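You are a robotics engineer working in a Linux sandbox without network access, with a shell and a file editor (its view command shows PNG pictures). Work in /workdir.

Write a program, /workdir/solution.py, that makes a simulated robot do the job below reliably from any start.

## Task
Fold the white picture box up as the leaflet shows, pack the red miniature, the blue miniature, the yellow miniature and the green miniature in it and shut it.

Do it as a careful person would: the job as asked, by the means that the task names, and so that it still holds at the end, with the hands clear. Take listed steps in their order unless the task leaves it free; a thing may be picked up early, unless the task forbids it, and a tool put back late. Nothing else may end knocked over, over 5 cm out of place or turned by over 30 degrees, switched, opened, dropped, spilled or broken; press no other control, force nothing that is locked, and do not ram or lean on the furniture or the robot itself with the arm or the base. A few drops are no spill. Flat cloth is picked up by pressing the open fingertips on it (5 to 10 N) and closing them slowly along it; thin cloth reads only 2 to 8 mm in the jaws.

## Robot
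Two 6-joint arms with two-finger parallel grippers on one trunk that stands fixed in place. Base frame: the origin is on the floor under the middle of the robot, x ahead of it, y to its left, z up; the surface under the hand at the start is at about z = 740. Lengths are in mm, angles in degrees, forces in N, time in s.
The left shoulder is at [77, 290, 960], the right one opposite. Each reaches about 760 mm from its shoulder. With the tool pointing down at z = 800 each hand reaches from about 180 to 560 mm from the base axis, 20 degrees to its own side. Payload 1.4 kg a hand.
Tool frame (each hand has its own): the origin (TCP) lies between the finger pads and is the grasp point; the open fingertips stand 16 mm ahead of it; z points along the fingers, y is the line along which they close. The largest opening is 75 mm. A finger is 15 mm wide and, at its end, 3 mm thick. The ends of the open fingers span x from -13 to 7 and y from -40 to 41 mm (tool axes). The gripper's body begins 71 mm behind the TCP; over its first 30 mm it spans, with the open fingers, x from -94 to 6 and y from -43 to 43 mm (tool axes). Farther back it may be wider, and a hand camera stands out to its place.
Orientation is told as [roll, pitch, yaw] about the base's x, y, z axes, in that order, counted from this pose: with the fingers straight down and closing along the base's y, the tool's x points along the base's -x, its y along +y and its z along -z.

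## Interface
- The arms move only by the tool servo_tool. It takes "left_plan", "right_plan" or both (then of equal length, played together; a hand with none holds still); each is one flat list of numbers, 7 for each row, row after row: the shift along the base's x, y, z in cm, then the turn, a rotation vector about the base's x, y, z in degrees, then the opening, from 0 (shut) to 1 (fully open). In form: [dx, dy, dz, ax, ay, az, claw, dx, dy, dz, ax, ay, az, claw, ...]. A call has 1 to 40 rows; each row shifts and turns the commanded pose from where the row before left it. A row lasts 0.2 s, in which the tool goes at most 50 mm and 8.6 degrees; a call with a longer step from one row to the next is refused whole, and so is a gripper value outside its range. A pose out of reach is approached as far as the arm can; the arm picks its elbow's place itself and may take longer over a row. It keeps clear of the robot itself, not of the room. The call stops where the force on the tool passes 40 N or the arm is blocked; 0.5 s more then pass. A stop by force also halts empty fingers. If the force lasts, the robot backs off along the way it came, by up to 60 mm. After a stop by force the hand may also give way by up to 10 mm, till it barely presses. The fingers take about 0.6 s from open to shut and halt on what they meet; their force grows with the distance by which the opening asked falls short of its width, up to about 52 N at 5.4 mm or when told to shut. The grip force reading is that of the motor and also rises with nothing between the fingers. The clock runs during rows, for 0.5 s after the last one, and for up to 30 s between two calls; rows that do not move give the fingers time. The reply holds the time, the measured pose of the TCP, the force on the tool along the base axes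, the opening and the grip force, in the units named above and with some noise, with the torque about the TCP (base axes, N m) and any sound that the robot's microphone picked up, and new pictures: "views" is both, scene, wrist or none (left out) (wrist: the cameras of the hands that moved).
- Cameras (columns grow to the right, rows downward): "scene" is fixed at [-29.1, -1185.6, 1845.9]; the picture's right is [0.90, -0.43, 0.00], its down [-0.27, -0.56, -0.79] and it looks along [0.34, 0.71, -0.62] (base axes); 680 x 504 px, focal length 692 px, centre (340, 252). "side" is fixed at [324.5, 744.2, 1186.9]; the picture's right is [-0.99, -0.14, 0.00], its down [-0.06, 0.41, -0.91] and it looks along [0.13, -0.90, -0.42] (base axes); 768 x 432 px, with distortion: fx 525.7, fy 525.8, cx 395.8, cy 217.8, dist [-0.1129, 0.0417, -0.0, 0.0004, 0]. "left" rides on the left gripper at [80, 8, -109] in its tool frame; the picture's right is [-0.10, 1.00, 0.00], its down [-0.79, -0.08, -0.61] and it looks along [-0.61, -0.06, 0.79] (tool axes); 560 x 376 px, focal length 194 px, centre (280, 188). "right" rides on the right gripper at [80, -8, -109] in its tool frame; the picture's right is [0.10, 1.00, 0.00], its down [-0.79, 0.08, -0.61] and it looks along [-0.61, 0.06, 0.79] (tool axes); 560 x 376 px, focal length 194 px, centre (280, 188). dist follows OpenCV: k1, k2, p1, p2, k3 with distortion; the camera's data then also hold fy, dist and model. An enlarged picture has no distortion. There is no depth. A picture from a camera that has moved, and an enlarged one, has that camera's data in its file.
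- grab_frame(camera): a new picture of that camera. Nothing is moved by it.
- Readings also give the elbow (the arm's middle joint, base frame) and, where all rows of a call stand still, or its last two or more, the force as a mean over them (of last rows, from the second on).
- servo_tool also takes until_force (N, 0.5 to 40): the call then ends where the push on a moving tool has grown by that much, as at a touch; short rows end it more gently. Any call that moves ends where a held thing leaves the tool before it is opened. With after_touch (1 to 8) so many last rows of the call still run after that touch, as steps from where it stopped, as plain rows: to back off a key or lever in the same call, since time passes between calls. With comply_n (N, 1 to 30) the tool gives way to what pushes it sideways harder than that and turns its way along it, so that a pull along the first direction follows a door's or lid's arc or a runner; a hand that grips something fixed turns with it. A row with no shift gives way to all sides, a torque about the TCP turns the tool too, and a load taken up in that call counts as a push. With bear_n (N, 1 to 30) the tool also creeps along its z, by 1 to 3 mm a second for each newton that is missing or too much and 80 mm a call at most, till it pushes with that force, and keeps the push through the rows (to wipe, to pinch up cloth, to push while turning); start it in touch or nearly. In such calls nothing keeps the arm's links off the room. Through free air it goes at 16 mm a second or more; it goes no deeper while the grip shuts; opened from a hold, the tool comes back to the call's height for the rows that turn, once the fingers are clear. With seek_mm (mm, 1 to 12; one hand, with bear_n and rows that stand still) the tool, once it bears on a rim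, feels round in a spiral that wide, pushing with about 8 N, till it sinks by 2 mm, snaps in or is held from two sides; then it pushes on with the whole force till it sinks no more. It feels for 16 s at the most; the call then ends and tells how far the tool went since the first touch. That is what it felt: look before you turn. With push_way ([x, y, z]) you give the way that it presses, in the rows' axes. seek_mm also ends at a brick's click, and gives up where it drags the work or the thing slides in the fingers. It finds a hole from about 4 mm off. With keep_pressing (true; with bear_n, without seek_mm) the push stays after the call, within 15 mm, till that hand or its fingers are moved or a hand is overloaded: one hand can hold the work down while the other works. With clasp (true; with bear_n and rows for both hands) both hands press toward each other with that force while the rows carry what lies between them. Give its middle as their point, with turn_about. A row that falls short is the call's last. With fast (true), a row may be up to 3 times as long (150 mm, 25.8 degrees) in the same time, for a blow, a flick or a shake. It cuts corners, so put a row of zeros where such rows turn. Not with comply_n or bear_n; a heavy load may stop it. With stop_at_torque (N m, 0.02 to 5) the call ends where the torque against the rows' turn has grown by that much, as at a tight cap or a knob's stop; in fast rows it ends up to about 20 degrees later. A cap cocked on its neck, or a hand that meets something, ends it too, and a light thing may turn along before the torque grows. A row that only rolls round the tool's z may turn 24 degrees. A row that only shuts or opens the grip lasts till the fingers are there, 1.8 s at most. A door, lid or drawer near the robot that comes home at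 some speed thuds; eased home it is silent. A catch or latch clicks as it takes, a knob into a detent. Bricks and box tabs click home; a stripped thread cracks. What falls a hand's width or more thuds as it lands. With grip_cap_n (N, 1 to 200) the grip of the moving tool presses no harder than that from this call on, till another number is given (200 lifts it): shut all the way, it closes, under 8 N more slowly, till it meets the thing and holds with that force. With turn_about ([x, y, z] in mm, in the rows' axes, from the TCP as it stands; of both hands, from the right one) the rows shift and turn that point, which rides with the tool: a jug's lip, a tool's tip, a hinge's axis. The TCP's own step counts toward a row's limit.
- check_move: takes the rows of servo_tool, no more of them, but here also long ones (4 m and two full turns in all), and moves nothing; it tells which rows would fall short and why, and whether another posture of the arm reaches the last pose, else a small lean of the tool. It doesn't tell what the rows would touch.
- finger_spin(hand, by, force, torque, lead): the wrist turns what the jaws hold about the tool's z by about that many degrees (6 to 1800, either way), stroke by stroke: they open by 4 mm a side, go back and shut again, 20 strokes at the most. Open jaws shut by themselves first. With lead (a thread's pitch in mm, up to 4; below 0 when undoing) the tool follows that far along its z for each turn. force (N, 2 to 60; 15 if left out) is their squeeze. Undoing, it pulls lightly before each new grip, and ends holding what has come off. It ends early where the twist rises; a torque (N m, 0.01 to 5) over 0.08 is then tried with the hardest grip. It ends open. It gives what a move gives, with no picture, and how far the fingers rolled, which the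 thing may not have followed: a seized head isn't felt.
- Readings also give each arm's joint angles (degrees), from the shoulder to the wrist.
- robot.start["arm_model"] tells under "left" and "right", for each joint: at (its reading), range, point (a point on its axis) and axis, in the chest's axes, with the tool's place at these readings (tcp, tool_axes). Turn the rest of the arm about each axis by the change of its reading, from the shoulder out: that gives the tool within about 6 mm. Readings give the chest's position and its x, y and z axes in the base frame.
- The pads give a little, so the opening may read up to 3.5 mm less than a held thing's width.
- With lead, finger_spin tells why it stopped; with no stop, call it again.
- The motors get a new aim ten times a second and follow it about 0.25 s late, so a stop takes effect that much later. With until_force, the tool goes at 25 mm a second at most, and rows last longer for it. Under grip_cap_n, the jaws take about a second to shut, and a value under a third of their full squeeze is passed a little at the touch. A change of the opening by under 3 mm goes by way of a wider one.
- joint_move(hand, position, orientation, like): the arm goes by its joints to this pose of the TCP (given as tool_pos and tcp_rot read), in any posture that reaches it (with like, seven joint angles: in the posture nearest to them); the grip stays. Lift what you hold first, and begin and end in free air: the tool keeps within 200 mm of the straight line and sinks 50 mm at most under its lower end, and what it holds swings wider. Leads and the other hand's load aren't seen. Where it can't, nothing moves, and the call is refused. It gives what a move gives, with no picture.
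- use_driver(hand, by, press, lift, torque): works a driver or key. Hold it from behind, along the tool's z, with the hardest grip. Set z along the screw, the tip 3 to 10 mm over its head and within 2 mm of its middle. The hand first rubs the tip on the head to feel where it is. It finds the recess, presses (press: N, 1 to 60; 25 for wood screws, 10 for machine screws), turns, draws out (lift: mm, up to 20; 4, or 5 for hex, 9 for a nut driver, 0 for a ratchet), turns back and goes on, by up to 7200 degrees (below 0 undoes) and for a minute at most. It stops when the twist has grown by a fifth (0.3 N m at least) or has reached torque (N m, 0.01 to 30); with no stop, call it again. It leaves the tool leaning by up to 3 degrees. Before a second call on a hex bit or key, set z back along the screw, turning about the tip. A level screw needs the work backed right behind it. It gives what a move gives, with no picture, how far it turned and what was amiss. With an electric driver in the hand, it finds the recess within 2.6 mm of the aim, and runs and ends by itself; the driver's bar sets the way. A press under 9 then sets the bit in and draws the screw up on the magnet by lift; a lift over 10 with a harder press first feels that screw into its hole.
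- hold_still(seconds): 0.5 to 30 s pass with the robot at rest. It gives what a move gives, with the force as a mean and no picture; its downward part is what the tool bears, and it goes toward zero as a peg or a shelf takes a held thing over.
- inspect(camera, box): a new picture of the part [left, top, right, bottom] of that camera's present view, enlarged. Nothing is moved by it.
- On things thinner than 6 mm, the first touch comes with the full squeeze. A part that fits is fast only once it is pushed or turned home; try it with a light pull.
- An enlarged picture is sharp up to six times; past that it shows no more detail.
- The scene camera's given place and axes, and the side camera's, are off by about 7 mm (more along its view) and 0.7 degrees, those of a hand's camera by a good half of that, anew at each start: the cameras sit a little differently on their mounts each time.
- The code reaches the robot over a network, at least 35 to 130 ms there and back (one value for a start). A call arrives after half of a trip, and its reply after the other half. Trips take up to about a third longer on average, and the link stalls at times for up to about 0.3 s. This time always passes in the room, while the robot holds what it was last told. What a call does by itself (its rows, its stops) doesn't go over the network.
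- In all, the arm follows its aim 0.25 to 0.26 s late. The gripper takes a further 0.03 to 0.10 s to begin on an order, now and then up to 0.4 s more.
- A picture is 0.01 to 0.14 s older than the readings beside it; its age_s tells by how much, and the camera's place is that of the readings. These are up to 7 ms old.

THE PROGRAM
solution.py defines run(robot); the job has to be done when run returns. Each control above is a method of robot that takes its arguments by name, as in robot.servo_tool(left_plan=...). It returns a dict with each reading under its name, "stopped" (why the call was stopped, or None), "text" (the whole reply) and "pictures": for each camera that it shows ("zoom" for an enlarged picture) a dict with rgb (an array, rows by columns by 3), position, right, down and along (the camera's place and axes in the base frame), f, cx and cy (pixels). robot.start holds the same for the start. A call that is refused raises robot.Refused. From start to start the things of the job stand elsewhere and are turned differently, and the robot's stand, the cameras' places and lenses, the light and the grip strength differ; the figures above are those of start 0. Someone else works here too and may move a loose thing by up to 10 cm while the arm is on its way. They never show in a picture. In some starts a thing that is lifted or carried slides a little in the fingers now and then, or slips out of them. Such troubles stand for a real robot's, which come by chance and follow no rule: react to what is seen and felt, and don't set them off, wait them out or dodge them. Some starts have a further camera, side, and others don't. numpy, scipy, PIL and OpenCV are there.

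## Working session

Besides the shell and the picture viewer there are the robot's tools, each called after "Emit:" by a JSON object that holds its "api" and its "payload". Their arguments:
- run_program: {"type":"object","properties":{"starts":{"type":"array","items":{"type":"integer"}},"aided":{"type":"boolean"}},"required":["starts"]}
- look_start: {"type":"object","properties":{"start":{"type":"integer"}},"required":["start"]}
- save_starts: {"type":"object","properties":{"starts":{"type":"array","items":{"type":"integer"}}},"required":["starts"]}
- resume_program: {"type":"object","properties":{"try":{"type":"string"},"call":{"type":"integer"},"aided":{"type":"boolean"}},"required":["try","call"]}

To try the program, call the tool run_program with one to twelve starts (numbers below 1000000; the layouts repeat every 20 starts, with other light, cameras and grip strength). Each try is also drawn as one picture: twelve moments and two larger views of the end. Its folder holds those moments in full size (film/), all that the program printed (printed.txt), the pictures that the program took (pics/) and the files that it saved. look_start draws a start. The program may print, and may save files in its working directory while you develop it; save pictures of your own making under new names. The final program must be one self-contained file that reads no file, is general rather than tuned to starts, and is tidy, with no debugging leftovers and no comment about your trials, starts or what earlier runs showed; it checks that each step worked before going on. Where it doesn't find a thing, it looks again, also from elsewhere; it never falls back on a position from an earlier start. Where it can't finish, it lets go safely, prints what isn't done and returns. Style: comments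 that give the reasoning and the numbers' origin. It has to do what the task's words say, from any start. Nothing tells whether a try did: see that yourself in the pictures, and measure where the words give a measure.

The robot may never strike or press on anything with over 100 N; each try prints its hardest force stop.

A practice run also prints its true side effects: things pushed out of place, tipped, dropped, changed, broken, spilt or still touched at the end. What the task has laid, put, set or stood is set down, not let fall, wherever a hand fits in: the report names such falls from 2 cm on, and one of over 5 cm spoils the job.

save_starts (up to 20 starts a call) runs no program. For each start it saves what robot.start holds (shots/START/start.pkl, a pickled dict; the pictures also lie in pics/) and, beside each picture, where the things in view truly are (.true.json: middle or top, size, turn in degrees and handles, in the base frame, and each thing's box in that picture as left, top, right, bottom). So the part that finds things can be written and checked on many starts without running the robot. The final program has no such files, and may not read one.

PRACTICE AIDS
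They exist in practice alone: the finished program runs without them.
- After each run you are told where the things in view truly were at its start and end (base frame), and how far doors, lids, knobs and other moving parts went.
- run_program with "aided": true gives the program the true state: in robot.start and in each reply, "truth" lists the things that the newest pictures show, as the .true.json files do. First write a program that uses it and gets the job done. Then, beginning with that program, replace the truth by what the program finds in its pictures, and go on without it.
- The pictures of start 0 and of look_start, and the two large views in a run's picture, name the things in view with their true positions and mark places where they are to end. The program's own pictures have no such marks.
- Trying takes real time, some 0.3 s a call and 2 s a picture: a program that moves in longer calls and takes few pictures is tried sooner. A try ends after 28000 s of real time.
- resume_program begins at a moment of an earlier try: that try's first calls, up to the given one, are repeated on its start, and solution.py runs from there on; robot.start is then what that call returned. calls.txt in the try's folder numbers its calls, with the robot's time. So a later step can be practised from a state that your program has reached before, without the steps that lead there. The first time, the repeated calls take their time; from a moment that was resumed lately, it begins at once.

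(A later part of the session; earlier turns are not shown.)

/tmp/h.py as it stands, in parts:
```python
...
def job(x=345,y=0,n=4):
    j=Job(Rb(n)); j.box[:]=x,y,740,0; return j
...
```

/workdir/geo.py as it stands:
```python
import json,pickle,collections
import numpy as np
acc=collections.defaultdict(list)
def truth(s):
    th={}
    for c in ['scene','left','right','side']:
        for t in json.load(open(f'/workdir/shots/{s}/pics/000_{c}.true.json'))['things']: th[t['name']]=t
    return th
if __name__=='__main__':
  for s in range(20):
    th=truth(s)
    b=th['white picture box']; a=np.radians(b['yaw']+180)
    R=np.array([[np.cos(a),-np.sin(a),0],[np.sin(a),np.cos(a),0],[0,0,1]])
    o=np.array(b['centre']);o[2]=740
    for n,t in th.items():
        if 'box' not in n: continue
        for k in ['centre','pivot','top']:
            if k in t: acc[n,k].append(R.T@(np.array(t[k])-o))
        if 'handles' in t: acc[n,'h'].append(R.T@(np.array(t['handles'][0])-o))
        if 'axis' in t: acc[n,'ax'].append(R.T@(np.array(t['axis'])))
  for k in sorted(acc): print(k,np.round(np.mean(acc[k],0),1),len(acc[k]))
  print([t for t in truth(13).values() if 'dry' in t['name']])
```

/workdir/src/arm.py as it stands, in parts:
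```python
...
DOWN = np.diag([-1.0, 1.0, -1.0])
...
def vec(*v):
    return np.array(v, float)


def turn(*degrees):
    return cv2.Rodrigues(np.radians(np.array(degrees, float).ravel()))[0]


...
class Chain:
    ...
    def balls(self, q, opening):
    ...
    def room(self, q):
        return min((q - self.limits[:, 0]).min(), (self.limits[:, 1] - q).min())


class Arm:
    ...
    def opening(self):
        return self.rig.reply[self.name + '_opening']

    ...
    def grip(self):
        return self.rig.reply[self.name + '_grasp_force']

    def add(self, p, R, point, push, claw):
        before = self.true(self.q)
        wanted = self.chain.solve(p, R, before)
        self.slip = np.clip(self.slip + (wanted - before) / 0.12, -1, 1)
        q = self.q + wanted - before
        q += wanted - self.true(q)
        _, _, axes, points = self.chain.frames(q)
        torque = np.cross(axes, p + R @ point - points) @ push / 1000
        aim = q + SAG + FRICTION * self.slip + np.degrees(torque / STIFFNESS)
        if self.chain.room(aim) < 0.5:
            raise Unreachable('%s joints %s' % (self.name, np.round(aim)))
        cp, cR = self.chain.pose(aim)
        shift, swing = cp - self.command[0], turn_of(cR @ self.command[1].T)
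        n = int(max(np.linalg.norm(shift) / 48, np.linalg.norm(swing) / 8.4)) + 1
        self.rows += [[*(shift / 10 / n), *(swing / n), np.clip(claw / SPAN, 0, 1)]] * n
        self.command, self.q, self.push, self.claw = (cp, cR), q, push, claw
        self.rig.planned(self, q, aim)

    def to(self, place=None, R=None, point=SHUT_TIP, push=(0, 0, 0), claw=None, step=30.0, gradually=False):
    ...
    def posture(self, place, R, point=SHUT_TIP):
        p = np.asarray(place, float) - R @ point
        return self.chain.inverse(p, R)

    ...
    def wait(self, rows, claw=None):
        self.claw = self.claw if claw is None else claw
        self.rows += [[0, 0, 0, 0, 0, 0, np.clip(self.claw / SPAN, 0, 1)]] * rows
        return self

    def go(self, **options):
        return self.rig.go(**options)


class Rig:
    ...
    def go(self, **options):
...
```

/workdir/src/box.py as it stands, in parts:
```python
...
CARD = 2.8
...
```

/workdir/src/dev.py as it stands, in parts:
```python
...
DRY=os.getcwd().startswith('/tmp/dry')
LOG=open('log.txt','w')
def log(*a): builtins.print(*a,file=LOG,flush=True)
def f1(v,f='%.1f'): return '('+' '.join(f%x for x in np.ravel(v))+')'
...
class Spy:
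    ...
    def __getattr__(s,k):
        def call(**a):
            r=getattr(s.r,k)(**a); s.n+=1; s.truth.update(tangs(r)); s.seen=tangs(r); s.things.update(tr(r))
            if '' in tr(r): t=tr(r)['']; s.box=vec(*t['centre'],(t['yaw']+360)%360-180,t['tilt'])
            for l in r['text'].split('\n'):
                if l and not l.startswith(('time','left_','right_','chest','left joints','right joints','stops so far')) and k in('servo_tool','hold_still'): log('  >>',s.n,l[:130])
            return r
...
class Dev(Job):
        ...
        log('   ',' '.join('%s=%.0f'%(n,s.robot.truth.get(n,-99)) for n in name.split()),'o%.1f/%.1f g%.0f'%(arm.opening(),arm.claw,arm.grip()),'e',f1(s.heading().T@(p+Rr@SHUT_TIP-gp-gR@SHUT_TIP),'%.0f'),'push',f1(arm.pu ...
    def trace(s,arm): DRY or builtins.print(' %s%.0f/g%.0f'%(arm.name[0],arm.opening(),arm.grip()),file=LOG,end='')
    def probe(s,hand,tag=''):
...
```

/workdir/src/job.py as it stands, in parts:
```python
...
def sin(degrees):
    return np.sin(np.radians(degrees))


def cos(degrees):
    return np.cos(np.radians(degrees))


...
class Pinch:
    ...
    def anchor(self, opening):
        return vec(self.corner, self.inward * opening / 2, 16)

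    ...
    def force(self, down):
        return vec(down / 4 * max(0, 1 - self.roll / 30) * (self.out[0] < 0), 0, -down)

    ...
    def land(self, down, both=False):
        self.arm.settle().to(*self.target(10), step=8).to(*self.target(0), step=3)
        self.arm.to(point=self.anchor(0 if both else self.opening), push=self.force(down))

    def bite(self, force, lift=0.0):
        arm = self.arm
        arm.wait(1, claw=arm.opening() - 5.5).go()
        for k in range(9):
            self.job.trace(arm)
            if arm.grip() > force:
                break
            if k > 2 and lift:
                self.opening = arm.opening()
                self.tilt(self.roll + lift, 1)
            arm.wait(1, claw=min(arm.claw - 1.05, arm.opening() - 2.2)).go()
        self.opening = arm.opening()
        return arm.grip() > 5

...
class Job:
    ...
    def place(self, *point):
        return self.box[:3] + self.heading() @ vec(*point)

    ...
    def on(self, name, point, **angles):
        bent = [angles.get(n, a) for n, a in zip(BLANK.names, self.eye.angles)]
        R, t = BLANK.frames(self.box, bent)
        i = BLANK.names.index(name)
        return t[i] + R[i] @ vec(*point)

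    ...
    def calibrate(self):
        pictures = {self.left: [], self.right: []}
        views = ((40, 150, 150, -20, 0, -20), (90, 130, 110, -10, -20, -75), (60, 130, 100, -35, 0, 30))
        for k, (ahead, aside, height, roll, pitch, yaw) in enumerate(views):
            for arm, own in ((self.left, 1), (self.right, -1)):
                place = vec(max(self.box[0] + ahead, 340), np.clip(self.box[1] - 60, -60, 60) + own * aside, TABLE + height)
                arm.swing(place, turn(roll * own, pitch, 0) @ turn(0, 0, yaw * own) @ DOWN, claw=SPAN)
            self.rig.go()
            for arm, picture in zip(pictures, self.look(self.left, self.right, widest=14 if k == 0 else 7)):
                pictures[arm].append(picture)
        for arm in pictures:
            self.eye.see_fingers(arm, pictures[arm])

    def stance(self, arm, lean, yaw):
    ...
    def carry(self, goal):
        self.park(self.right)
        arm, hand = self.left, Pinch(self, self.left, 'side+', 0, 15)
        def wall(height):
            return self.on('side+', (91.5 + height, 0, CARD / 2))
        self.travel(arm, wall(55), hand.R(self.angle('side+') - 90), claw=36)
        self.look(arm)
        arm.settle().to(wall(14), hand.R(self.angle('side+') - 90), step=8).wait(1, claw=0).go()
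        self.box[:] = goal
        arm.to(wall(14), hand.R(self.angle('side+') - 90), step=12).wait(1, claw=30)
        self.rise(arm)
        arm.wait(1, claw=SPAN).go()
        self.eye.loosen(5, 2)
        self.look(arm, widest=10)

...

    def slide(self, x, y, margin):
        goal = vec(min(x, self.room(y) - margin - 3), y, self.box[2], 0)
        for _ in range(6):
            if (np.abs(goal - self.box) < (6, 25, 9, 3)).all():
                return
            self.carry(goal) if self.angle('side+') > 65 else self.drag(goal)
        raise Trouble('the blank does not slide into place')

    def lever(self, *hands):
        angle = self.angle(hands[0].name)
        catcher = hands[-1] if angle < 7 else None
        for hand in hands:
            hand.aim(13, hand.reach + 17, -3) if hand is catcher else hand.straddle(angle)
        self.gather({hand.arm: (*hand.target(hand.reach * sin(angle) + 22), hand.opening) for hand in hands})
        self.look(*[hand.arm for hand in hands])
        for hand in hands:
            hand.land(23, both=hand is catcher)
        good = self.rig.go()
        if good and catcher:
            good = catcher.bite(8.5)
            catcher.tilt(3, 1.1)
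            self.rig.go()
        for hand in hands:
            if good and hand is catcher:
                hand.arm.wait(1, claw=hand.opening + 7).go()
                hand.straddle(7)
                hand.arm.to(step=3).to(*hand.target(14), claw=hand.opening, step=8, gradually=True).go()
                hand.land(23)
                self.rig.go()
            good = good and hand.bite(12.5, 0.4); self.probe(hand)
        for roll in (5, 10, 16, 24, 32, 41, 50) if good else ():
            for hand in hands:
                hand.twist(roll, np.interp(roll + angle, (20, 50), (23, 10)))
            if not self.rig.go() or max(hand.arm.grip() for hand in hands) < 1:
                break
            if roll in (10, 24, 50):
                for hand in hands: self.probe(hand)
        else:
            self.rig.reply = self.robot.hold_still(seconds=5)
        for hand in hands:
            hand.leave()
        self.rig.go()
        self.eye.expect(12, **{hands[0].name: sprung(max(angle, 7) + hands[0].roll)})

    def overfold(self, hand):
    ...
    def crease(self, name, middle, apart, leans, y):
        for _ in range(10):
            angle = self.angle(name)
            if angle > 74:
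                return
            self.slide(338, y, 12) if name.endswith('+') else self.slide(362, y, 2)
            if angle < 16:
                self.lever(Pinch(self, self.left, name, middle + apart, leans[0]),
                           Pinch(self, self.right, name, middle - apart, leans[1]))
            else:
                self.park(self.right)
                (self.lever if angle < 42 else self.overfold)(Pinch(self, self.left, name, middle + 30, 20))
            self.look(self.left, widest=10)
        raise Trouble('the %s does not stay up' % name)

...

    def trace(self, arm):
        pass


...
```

```bash
cd /workdir && ./lg 4 300
```

```text
== fold_far_side #9
v001 #18 lr 555/673 (342 0 741 1) off (-3 6 1) 
v003 #22 lr 439/551 (342 0 741 1) off (-3 6 1) 
 r50/g3 r49/g4 r48/g6 r47/g9 l39/g0 l37/g3 l37/g9 l37/g16     side+=2 A(1.2 2.4) B(38.4 1.6) 156/185 o37.2/34.1 g16
 r38/g2 r37/g9 r37/g15     side+=2 A(1.0 2.2) B(38.2 1.5) 115/133 o37.2/34.5 g15
v004 #44 l 290/360 (339 -0 741 2) off (-3 7 2) 
v006 #48 lr 445/536 (339 0 741 2) off (-3 7 2) 
 r52/g5 r51/g6 r50/g7 r49/g6 r48/g10 l39/g1 l39/g9 l39/g15     side+=8 A(-0.3 2.3) B(38.2 1.2) 158/187 o38.6/36.1 g15
 r38/g1 r37/g6 r37/g12 r37/g16     side+=8 A(1.1 2.0) B(37.8 1.6) 116/142 o36.7/33.4 g16
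     side+=19 A(0.7 2.6) B(37.4 8.7) 140/142 o37.2/35.1 g7
     side+=19 A(1.2 2.4) B(37.1 9.0) 100/105 o36.5/33.4 g14
     side+=32 A(2.7 3.8) B(34.8 17.1) 116/125 o34.8/33.0 g10
     side+=32 A(1.9 2.8) B(34.3 17.5) 85/90 o35.5/33.4 g10
  >> 76 stopped in row 5 (right hand): the arm was blocked (hand on something outside); the commanded pose is now the measured one
v007 #78 l 240/323 (335 -1 741 2) off (-2 7 1) side+=14
v009 #82 lr 369/467 (334 -1 741 2) off (-3 7 1) 
 l37/g3 l37/g10 l36/g20     side+=15 A(0.7 2.3) B(37.2 1.6) 164/179 o36.5/34.1 g20
 r38/g4 r38/g9 r37/g11 r36/g20     side+=15 A(0.4 1.7) B(36.9 1.1) 108/129 o36.5/34.1 g20
     side+=27 A(1.5 2.9) B(36.5 9.0) 140/146 o35.5/33.1 g8
     side+=27 A(0.7 1.9) B(36.1 8.3) 95/101 o36.0/34.1 g16
  >> 97 stopped in row 4 (right hand): the held thing left the tool; the commanded pose is now the measured one
v010 #99 l 271/365 (333 -2 741 2) off (-2 7 1) 
v012 #103 lr 438/580 (333 -2 741 2) off (-2 7 1) 
 l38/g4 l38/g4 l37/g20     side+=14 A(0.7 2.4) B(37.4 1.6) 158/172 o36.7/34.4 g20
 r37/g0 r36/g10 r36/g10 r36/g16     side+=14 A(1.5 2.1) B(37.3 1.4) 113/138 o35.8/32.4 g16
     side+=26 A(1.4 2.8) B(36.4 8.8) 142/146 o35.5/34.4 g13
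     side+=26 A(1.5 2.6) B(36.4 9.1) 99/103 o35.5/32.4 g14
     side+=39 A(1.6 3.8) B(33.7 17.7) 106/122 o35.0/34.4 g4
     side+=39 A(1.8 3.2) B(33.5 17.4) 84/90 o34.8/32.4 g12
     side+=66 A(0.9 5.4) B(22.7 31.2) 72/87 o33.8/31.3 g9
     side+=66 A(0.5 5.6) B(22.0 31.7) 55/56 o33.8/31.4 g12
v013 #129 l 243/353 (332 -2 741 2) off (-2 7 1) side+=36
v014 #132 l 212/303 (331 -3 741 2) off (-3 6 1) 
  >> 134 stopped in row 1 (left hand): the held thing left the tool; the commanded pose is now the measured one
 l30/g1 l28/g2 l25/g4 l23/g6  >> 138 stopped in row 3 (left hand): the held thing left the tool; the commanded pose is now the measured one
 l23/g2 l20/g4  >> 140 stopped in row 2 (left hand): the held thing left the tool; the commanded pose is now the measured one
 l22/g2 l17/g5 l15/g5     side+=66 A(3.6 11.7) B(17.3 12.0) 140/181 o13.7/13.2 g8
     side+=75 A(1.6 11.9) B(14.5 14.0) 126/155 o13.0/11.1 g10
  >> 148 stopped in row 4 (left hand): the held thing left the tool; the commanded pose is now the measured one
  jump (-13.0 0.0 0.0)
v015 #150 l 237/329 (318 -3 741 2) off (-3 6 1) side+=46
v017 #159 lr 503/650 (339 1 741 -0) off (-4 7 2) 
v018 #162 l 200/286 (340 1 741 -0) off (-3 7 2) 
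  >> 165 stopped in row 3 (left hand): the held thing left the tool; the commanded pose is now the measured one
  >> 167 stopped in row 3 (left hand): the held thing left the tool; the commanded pose is now the measured one
    side+=137 o2.4/0.0 g49 e (-5 -6 -2) push (0 0 -10) F (2 0 14)
v019 #175 l 236/288 (338 1 741 -0) off (-3 7 2) side+=81
== fold_near_side #175
v020 #178 l 200/241 (337 1 741 -0) off (-4 7 2) 
  jump (-9.3 2.1 -0.4)
v021 #181 l 202/274 (354 1 741 -1) off (-3 6 1) 
v022 #184 l 209/249 (354 1 741 -0) off (-3 6 2) 
v023 #187 l 198/298 (356 -0 741 -1) off (-1 6 1) side+=80
v024 #190 l 212/256 (357 -1 741 -1) off (-0 5 1) 
v025 #193 l 221/289 (367 -2 741 -1) off (3 4 2) 
v027 #197 lr 398/541 (360 -1 742 -1) off (-4 5 2) 
 r51/g4  >> 200 stopped in row 1 (right hand): the force on the tool passed its limit at 40 N (the readings are from after the stop); the commande
 r48/g0 r46/g1 r44/g0 r42/g0 r40/g0 r38/g0 r36/g1 r34/g0     side-=0 A(1.9 2.7) B(45.6 2.0) 184/226 o43.7/43.5 g0
     side-=0 A(6.2 3.6) B(38.3 5.2) 160/201 o32.2/32.1 g0
  jump (9.0 6.0 4.0)
v028 #214 l 237/328 (368 4 742 2) off (-5 4 1) 
CRASH Unreachable('no posture for [471.  12. 830.]') [('run', 974), ('fold_near_side', 835), ('crease', 821), ('slide', 758), ('carry', 737), ('travel', 670), ('swing', 195), ('posture', 192
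== end #215
```

View /workdir/runs/054_start4/film.png

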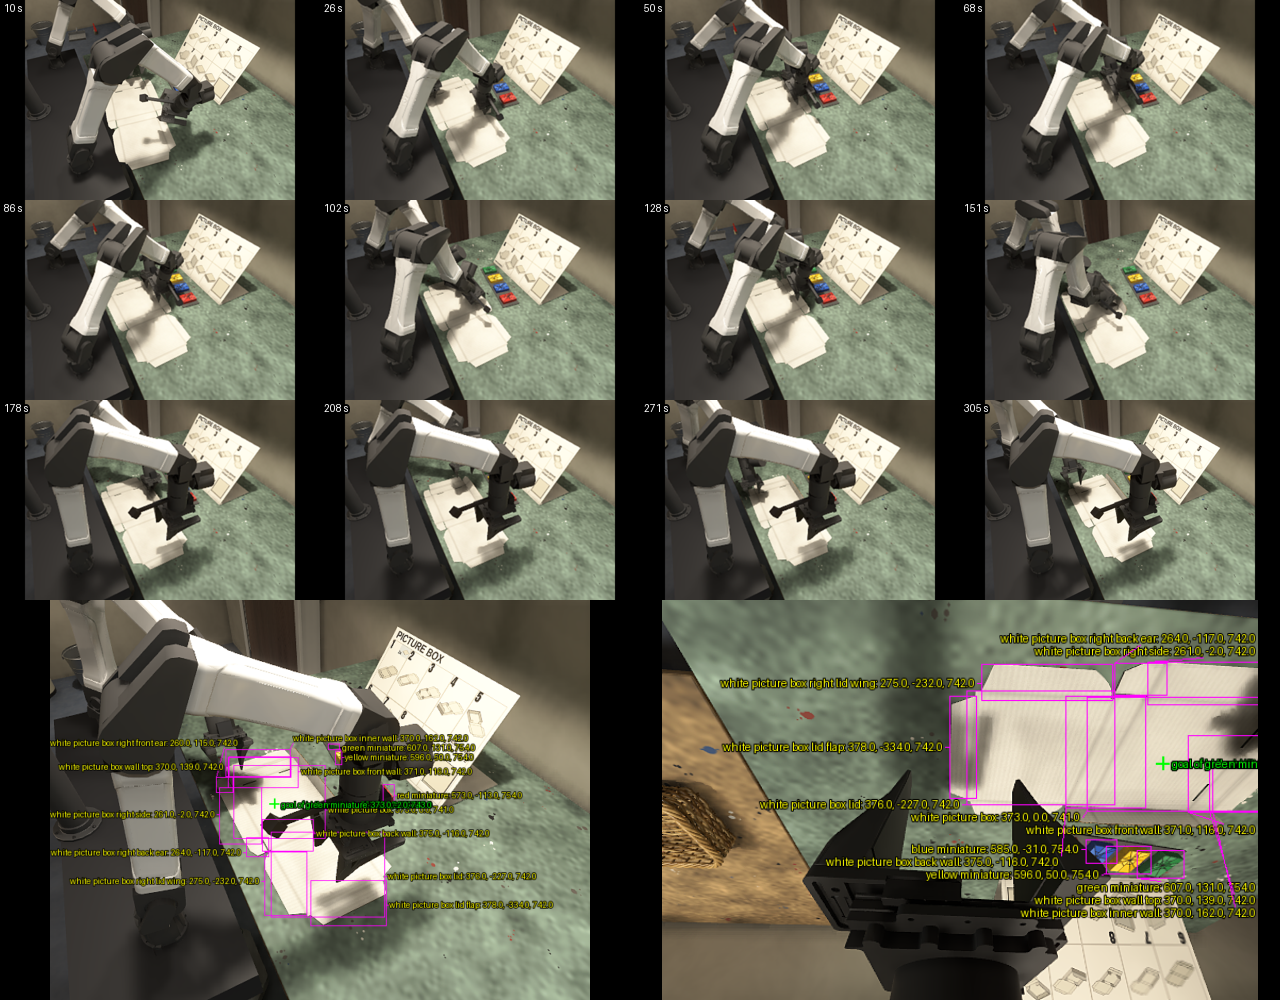

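```bash
cd /workdir && sed -n '176,215p' runs/054_start4/calls.txt | cut -c1-220; ls runs/054_start4
```

```text
176 243.8 s servo_tool
177 246.3 s servo_tool
178 246.4 s grab_frame
179 249.0 s servo_tool
180 251.6 s servo_tool
181 251.7 s grab_frame
182 252.5 s servo_tool
183 253.5 s servo_tool
184 253.6 s grab_frame
185 255.9 s servo_tool
186 258.1 s servo_tool
187 258.2 s grab_frame
188 259.0 s servo_tool
189 260.0 s servo_tool
190 260.1 s grab_frame
191 262.3 s servo_tool
192 264.7 s servo_tool
193 264.8 s grab_frame
194 270.9 s servo_tool
195 275.6 s servo_tool
196 275.7 s grab_frame
197 275.8 s grab_frame
198 278.9 s servo_tool
199 279.7 s servo_tool
200 280.7 s servo_tool
201 281.7 s servo_tool
202 282.9 s servo_tool
203 284.2 s servo_tool
204 285.5 s servo_tool
205 286.8 s servo_tool
206 288.1 s servo_tool
207 289.4 s servo_tool
208 290.7 s servo_tool
209 292.5 s servo_tool
210 292.5 s grab_frame
211 292.6 s grab_frame
212 298.3 s hold_still
213 301.1 s servo_tool
214 301.1 s grab_frame
215 304.7 s servo_tool
calls.txt
ck_fold_far_side.pkl
ck_fold_near_side.pkl
film
film.png
log.txt
pics
printed.txt
rec.pkl
solution.py
v000.jpg
v001.jpg
v002.jpg
v003.jpg
v004.jpg
v005.jpg
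v006.jpg
v007.jpg
v008.jpg
v009.jpg
v010.jpg
v011.jpg
v012.jpg
v013.jpg
v014.jpg
v015.jpg
v016.jpg
v017.jpg
v018.jpg
v019.jpg
v020.jpg
v021.jpg
v022.jpg
v023.jpg
v024.jpg
v025.jpg
v026.jpg
v027.jpg
v028.jpg
```

```bash
cd /workdir
python3 - <<'E'
import re
s=open('src/job.py').read()
s=s.replace('''        self.arm.to(point=self.anchor(0 if both else self.opening), push=self.force(down))

''','''        self.foot = self.anchor(0 if both else self.opening)
        self.arm.to(point=self.foot, push=self.force(down))

    def ease(self):
        excess = np.linalg.norm(self.arm.force()) - 31
        if excess > 0:
            self.arm.to(point=self.foot, push=self.arm.push * (1 - excess / np.linalg.norm(self.arm.push)))

''')
s=s.replace('''        arm.wait(1, claw=arm.opening() - 5.5).go()
        for k in range(9):
            self.job.trace(arm)
''','''        if not arm.wait(1, claw=arm.opening() - 5.5).go():
            return False
        for k in range(9):
            self.job.trace(arm)
''')
s=s.replace('''            arm.wait(1, claw=min(arm.claw - 1.05, arm.opening() - 2.2)).go()
''','''            if not arm.wait(1, claw=min(arm.claw - 1.05, arm.opening() - 2.2)).go():
                return False
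''')
s=s.replace('''        good = self.rig.go()
        if good and catcher:
''','''        good = self.rig.go()
        for hand in hands:
            self.trace(hand.arm, 1)
            hand.ease()
        good = good and self.rig.go()
        if good and catcher:
''')
s=s.replace('''                hand.land(23)
                self.rig.go()
''','''                hand.land(23)
                self.rig.go()
                hand.ease()
                self.rig.go()
''')
s=s.replace('''            if not self.rig.go() or max(hand.arm.grip() for hand in hands) < 1:
                break
            if roll in (10, 24, 50):
                for hand in hands: self.probe(hand)
''','''            self.rig.go()
            if max(hand.arm.grip() for hand in hands) < 1:
                break
            if roll in (10, 50):
                self.probe(hands[0])
''')
s=s.replace("good = good and hand.bite(12.5, 0.4); self.probe(hand)","good = good and hand.bite(12.5, 0.4)")
s=s.replace('''        arm, hand = self.left, Pinch(self, self.left, 'side+', 0, 15)
        def wall(height):
            return self.on('side+', (91.5 + height, 0, CARD / 2))''','''        arm, hand = self.left, Pinch(self, self.left, 'side+', 0, 25)
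        def wall(height):
            return self.on('side+', (91.5 + height, 25 + height / 2, CARD / 2))''')
s=s.replace('''    def slide(self, x, y, margin):
        goal = vec(min(x, self.room(y) - margin - 3), y, self.box[2], 0)
        for _ in range(6):
            if (np.abs(goal - self.box) < (6, 25, 9, 3)).all():''','''    def slide(self, x, y, margin):
        goal = vec(min(x, self.room(y) - margin - 3), y, self.box[2], 0)
        for _ in range(6):
            if (np.abs(goal - self.box) < (9, 25, 9, 4)).all():''')
s=s.replace("self.lever if angle < 42","self.lever if angle < 33")
s=s.replace("def trace(self, arm):","def trace(self, arm, force=0):")
open('src/job.py','w').write(s)
s=open('src/arm.py').read()
s=s.replace('''    def add(self, p, R''','''    def force(self):
        return np.array(self.rig.reply[self.name + '_force'])

    def add(self, p, R''')
open('src/arm.py','w').write(s)
s=open('src/dev.py').read()
s=s.replace("def trace(s,arm): DRY or builtins.print(' %s%.0f/g%.0f'%(arm.name[0],arm.opening(),arm.grip()),file=LOG,end='')","def trace(s,arm,force=0): DRY or builtins.print(' F'+f1(arm.force(),'%.0f') if force else ' %s%.0f/g%.0f'%(arm.name[0],arm.opening(),arm.grip()),file=LOG,end='')")
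s=s.replace("log('  >>',s.n,l[:130])","log('  >>',s.n,l.replace('stopped in ','').replace('; the commanded pose is now the measured one','')[:90])")
open('src/dev.py','w').write(s)
E
./mk 4 054 fold_near_side; cat dry.py
```

```text
resume try 054_start4 call 175
dry ok
== fold_near_side #175
== fold_ears #239
== end #271
"""offline reach check: python3 dry.py START  (a robot that just follows its rows)"""
import pickle,sys,runpy,os,io,contextlib,numpy as np
from scipy.spatial.transform import Rotation as Rot
st=pickle.load(open(f'/workdir/shots/{sys.argv[1]}/start.pkl','rb'))
import geo; st["truth"]=list(geo.truth(int(sys.argv[1])).values())
os.makedirs('/tmp/dry',exist_ok=True); os.chdir('/tmp/dry')
m=runpy.run_path('/workdir/solution.py')
D=np.diag([-1.,1,-1])
class Fake:
    class Refused(Exception): pass
    def __init__(s):
        s.start=st; s.r=dict(st); s.r['pictures']=dict(st['pictures'],zoom=st['pictures']['scene']); s.r['text']=''
        s.ch={h:m['Chain'](st['arm_model'][h],np.array([0,0,960.])) for h in('left','right')}
    def servo_tool(s,**k):
        r=dict(s.r)
        for h in('left','right'):
            if h+'_plan' not in k: continue
            p=np.array(r[h+'_tool_pos']);R=Rot.from_euler('xyz',r[h+'_tcp_rot'],degrees=True).as_matrix()@D
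            q=np.array(r[h+'_joint angles'])[[0,1,3,4,5,6]]
            for row in np.reshape(k[h+'_plan'],(-1,7)):
                p=p+row[:3]*10; R=m['turn'](row[3:6])@R; q=s.ch[h].solve(p,R,q)
            r[h+'_tool_pos']=p.tolist(); r[h+'_tcp_rot']=Rot.from_matrix(R@D).as_euler('xyz',degrees=True).tolist(); r[h+'_joint angles']=np.insert(q,2,0).tolist(); r[h+'_opening']=row[6]*75+3*(row[6]<.55); r[h+'_grasp_force']=15*(row[6]<.55)
        s.r=r; return r
    def __getattr__(s,n): return lambda **k:s.r
with contextlib.redirect_stdout(io.StringIO()): m['run'](Fake())
print('dry ok')
```

Emit:
{"api": "resume_program", "payload": {"try": "054_start4", "call": 175, "aided": true}}

```text
start 4: the program ran to its end; ended at 577 s after 222 calls; force stops 9, the hardest at 52 N; side effects: none; picture: runs/055_start4/film.png
truly, at the start (base frame, mm): white picture box middle [328.0, 4.0, 741.0], turned 170.0 degrees; red miniature middle [573.0, -113.0, 754.0], turned 85.0 degrees; white picture box inside top [327.0, 3.0, 743.0], turned 170.0 degrees; blue miniature middle [585.0, -31.0, 754.0], turned 80.0 degrees; yellow miniature middle [596.0, 50.0, 754.0], turned 83.0 degrees; green miniature middle [607.0, 131.0, 754.0], turned 79.0 degrees; white picture box back wall middle [308.0, -110.0, 741.0], turned to -0.0 degrees (shut 90.0, open 0.0); white picture box inner wall middle [355.0, 164.0, 741.0], turned to 0.0 degrees (shut 90.0, open 0.0); white picture box wall top middle [351.0, 142.0, 741.0], turned to 0.0 degrees (shut 90.0, open 0.0); white picture box front wall middle [347.0, 119.0, 741.0], turned to -0.0 degrees (shut 90.0, open 0.0); white picture box left back ear middle [417.0, -128.0, 741.0], turned to 0.0 degrees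 (shut 90.0, open 0.0); white picture box lid middle [289.0, -220.0, 741.0], turned to 0.0 degrees (shut 90.0, open 0.0); white picture box right back ear middle [199.0, -91.0, 741.0], turned to 0.0 degrees (shut 90.0, open 0.0); white picture box right front ear middle [238.0, 139.0, 741.0], turned to 0.0 degrees (shut 90.0, open 0.0); white picture box left front ear middle [457.0, 101.0, 741.0], turned to 0.0 degrees (shut 90.0, open 0.0); white picture box left lid wing middle [389.0, -239.0, 741.0], turned to 0.0 degrees (shut 90.0, open 0.0)
truly, at the end (base frame, mm): white picture box middle [380.0, 0.0, 741.0], turned -179.0 degrees; red miniature middle [573.0, -113.0, 754.0], turned 85.0 degrees; white picture box inside top [380.0, -2.0, 743.0], turned -179.0 degrees; blue miniature middle [585.0, -31.0, 754.0], turned 80.0 degrees; yellow miniature middle [596.0, 50.0, 754.0], turned 83.0 degrees; green miniature middle [607.0, 131.0, 754.0], turned 79.0 degrees; white picture box right front ear middle [266.0, 114.0, 743.0], turned to 1.1 degrees (shut 90.0, open 0.0); white picture box right back ear middle [272.0, -119.0, 743.0], turned to 1.4 degrees (shut 90.0, open 0.0); white picture box right side middle [269.0, -3.0, 743.0], turned to 3.2 degrees (shut 90.0, open 0.0); white picture box front wall middle [377.0, 116.0, 742.0], turned to 0.3 degrees (shut 90.0, open 0.0); white picture box back wall middle [383.0, -116.0, 742.0], turned to 0.2 degrees (shut 90.0, open 0.0); white picture box wall top middle [376.0, 139.0, 742.0], turned to -0.0 degrees (shut 90.0, open 0.0); white picture box inner wall middle [375.0, 161.0, 742.0], turned to -0.0 degrees (shut 90.0, open 0.0); white picture box right lid wing middle [284.0, -233.0, 742.0], turned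 to 0.3 degrees (shut 90.0, open 0.0); white picture box lid middle [386.0, -227.0, 742.0], turned to -0.2 degrees (shut 90.0, open 0.0); white picture box left front ear middle [471.0, 120.0, 761.0], turned to -0.9 degrees (shut 90.0, open 0.0)
truly, parts that move: white picture box back wall turns from 90 (shut) to 0 (open) degrees: -0 at the start, -0.1 to 0.4 on the way, 0.2 at the end; white picture box inner wall turns from 90 (shut) to 0 (open) degrees: 0 at the start, 0 to 0 on the way, -0 at the end; white picture box wall top turns from 90 (shut) to 0 (open) degrees: 0 at the start, 0 to 0 on the way, -0 at the end; white picture box front wall turns from 90 (shut) to 0 (open) degrees: -0 at the start, -0 to 0.9 on the way, 0.3 at the end; white picture box left back ear turns from 90 (shut) to 0 (open) degrees: 0 at the start, -5.1 to 0.6 on the way, -1 at the end; white picture box lid turns from 90 (shut) to 0 (open) degrees: 0 at the start, -0.4 to 0.1 on the way, -0.2 at the end; white picture box right back ear turns from 90 (shut) to 0 (open) degrees: 0 at the start, 0 to 2.4 on the way, 1.4 at the end; white picture box right front ear turns from 90 (shut) to 0 (open) degrees: 0 at the start, 0 to 2 on the way, 1.1 at the end
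```

```bash
cd /workdir && ./lg 4 300
```

```text
== fold_near_side #175
v000 #178 l 221/340 (339 2 741 -1) off (-2 8 1) side+=81
  jump (-10.2 0.7 -0.7)
v001 #181 l 236/359 (351 1 741 -1) off (-3 8 1) 
v002 #184 l 232/347 (351 -0 741 -1) off (-3 7 1) 
  jump (-9.2 -0.3 -1.9)
v003 #187 l 240/358 (352 1 741 -1) off (-4 8 2) 
v004 #190 l 228/341 (352 1 741 -1) off (-4 8 2) 
  jump (-9.7 0.5 -1.2)
v005 #193 l 234/361 (352 1 741 -1) off (-4 8 2) 
v006 #196 l 242/348 (353 1 741 -1) off (-3 8 2) 
  jump (-8.2 0.7 -1.4)
v007 #199 l 241/359 (354 1 741 -1) off (-3 8 2) 
v009 #203 lr 391/547 (352 -1 741 -2) off (-5 6 1) 
 F(-5 0 23) F(-4 0 25) r51/g5 r50/g4 r49/g4 r48/g6 r46/g4 r45/g6 r43/g2 r42/g5  >> 213 row 1 (right hand): the force on the tool passed its limit at 40 N (the readings are from 
  >> 216 left hand out of reach, approached as far as the arm can: row 8 (row 8: the arm would meet
v010 #217 l 197/323 (357 1 741 -0) off (-6 7 2) 
v012 #221 lr 339/526 (357 1 740 -0) off (-6 7 2) ear-=2
  >> 222 row 11 (right hand): the force on the tool passed its limit at 43 N (the readings are from
 F(-1 3 7) F(-1 -2 4)  jump (-2.0 13.0 0.0)
v013 #225 l 248/342 (356 15 740 -1) off (-5 8 1) 
v015 #229 lr 383/516 (355 15 740 -1) off (-6 8 1) 
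 F(-4 2 22) F(-5 0 24) r51/g3 r50/g3 r49/g4 r48/g6 r46/g3 r45/g4 r44/g4  >> 238 row 1 (right hand): the force on the tool passed its limit at 40 N (the readings are from 
v016 #242 l 247/349 (359 15 740 0) off (-6 6 1) 
  >> 243 right hand out of reach, approached as far as the arm can: row 3 (row 3: the arm would mee
  >> 244 left hand out of reach, approached as far as the arm can: row 4 (row 4: the arm would meet
v018 #246 lr 436/605 (359 15 740 0) off (-6 6 1) 
 F(-2 -2 12) F(-9 0 31) r51/g8 r51/g8 r49/g6 r48/g7  >> 253 row 1 (right hand): the force on the tool passed its limit at 40 N (the readings are from 
  >> 256 left hand out of reach, approached as far as the arm can: row 6 (row 6: the arm would meet
v019 #257 l 181/266 (363 18 740 2) off (-5 8 2) 
  >> 258 row 4 (left hand): the force on the tool passed its limit at 40 N (the readings are from a
  >> 259 row 4 (right hand): the force on the tool passed its limit at 52 N (the readings are from 
v021 #261 lr 271/386 (362 18 740 1) off (-6 8 1) 
 F(-5 -2 20) F(-6 -2 28) r52/g5 r50/g3 r49/g3 r48/g5 r47/g5 r46/g6 r44/g5 r43/g6 r42/g5 l36/g0 l35/g3 l34/g11 l34/g15 r37/g0 r34/g0 r32/g0 r29/g0 r27/g2 r27/g13v022 #289 l 250/338 (369 21 74
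v024 #293 lr 410/542 (369 22 741 3) off (-6 8 2) 
 F(-5 0 23) F(-5 0 25) r52/g4 r51/g5 r48/g3 r47/g6 r45/g5 r44/g5 r42/g3 r41/g5 r40/g6 l38/g0 l37/g7 l37/g14 r36/g0 r33/g0 r30/g0 r28/g1 r27/g9 r27/g16     side-=13 A(0.6 2.4) B(37.2 7.9) 151
v025 #323 l 256/352 (375 24 741 4) off (-5 8 1) 
v026 #326 l 240/340 (376 25 741 4) off (-4 9 1) 
v027 #329 l 283/373 (366 6 741 1) off (-3 8 1) 
v029 #333 lr 394/523 (364 5 741 1) off (-5 7 1) 
 F(-3 -0 20) F(-5 -1 25) r51/g6 r50/g7 r48/g3  >> 338 row 1 (right hand): the force on the tool passed its limit at 40 N (the readings are from 
v030 #342 l 257/350 (366 6 741 2) off (-6 7 2) 
  >> 343 right hand out of reach, approached as far as the arm can: row 2 (row 2: the arm would mee
v032 #346 lr 421/603 (367 6 741 2) off (-5 7 2) 
 F(-3 -0 16) F(-6 -0 30)  >> 349 row 1 (right hand): the force on the tool passed its limit at 40 N (the readings are from 
v033 #353 l 244/335 (367 5 741 1) off (-6 7 1) 
v035 #357 lr 403/539 (368 6 741 2) off (-5 8 2) 
  >> 358 row 12 (right hand): the force on the tool passed its limit at 43 N (the readings are from
 F(-0 -1 -0) F(-0 -1 4)v036 #361 l 256/360 (370 5 741 2) off (-4 7 2) 
v038 #365 lr 397/544 (369 6 741 2) off (-5 8 2) 
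 F(-6 0 24) F(-4 -0 24) r51/g4 r49/g3 r48/g4 r46/g4 r45/g6 r43/g3 r42/g4 r40/g6 r39/g5 l36/g0 l36/g6 l36/g10 l35/g16 r37/g0 r35/g0 r32/g0 r34/g0 r30/g7 r30/g14     side-=14 A(2.2 2.7) B(37.1
v039 #397 l 248/352 (374 7 741 3) off (-6 7 2) side-=3
CRASH Trouble('the side- does not stay up') [('run', 992), ('fold_near_side', 853), ('crease', 847)]
== end #397
```

```bash
cd /workdir && cat /tmp/h.py
cat > /tmp/t.py <<'E'
exec(open('/tmp/h.py').read())
j=job(350,0,4)
a=j.left
for lean in (10,25,40):
  for Y in (30,70):
    out=[]
    for phi,unf in ((0,0),(30,0),(50,0),(65,0),(65,20),(65,35),(80,35)):
        hinge=j.place(-91.5,0,1.4); T=turn(0,-phi,0)
        wall=82-unf
        P=hinge+T@vec(183+20*cos(wall),Y,20*sin(wall))
        R=turn(0,-(phi+wall-90),0)@turn(-lean,0,0)@turn(0,0,-90)@DOWN
        try:
            q=a.posture(P,R); b=a.chain.balls(q,3); lo=b[b[:,2]-b[:,3]<880]
            out.append('%d/%d:%.0f,x%.0f'%(phi,unf,a.chain.room(q),(b[:,0]-b[:,3])[:21].min()))
        except Unreachable as e: out.append('%d/%d:no'%(phi,unf))
    print(lean,Y,*out)
E
python3 /tmp/t.py
```

```text
import pickle,sys,os,numpy as np,runpy
os.makedirs('/tmp/dry',exist_ok=True); os.chdir('/tmp/dry')
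src=''.join(open('/workdir/src/%s.py'%n).read() for n in('arm','box','eye','job'))
exec(src)
np.set_printoptions(precision=1,suppress=True,linewidth=160)
class Rb:
    def __init__(s,n=4): s.start=pickle.load(open('/workdir/shots/%d/start.pkl'%n,'rb'))
def job(x=345,y=0,n=4):
    j=Job(Rb(n)); j.box[:]=x,y,740,0; return j
def cq(a): return a.chain.solve(*a.command,a.q)
10 30 0/0:25,x393 30/0:59,x249 50/0:53,x154 65/0:42,x91 65/20:57,x134 65/35:45,x176 80/35:53,x100
10 70 0/0:30,x393 30/0:62,x245 50/0:45,x148 65/0:33,x88 65/20:49,x128 65/35:46,x172 80/35:48,x95
25 30 0/0:42,x385 30/0:61,x239 50/0:40,x143 65/0:27,x85 65/20:43,x122 65/35:57,x164 80/35:42,x89
25 70 0/0:43,x386 30/0:54,x235 50/0:33,x136 65/0:20,x79 65/20:37,x115 65/35:51,x158 80/35:35,x82
40 30 0/0:49,x376 30/0:51,x235 50/0:30,x141 65/0:16,x85 65/20:32,x117 65/35:45,x156 80/35:30,x83
40 70 0/0:48,x380 30/0:46,x233 50/0:25,x133 65/0:10,x75 65/20:27,x108 65/35:41,x149 80/35:25,x72
```

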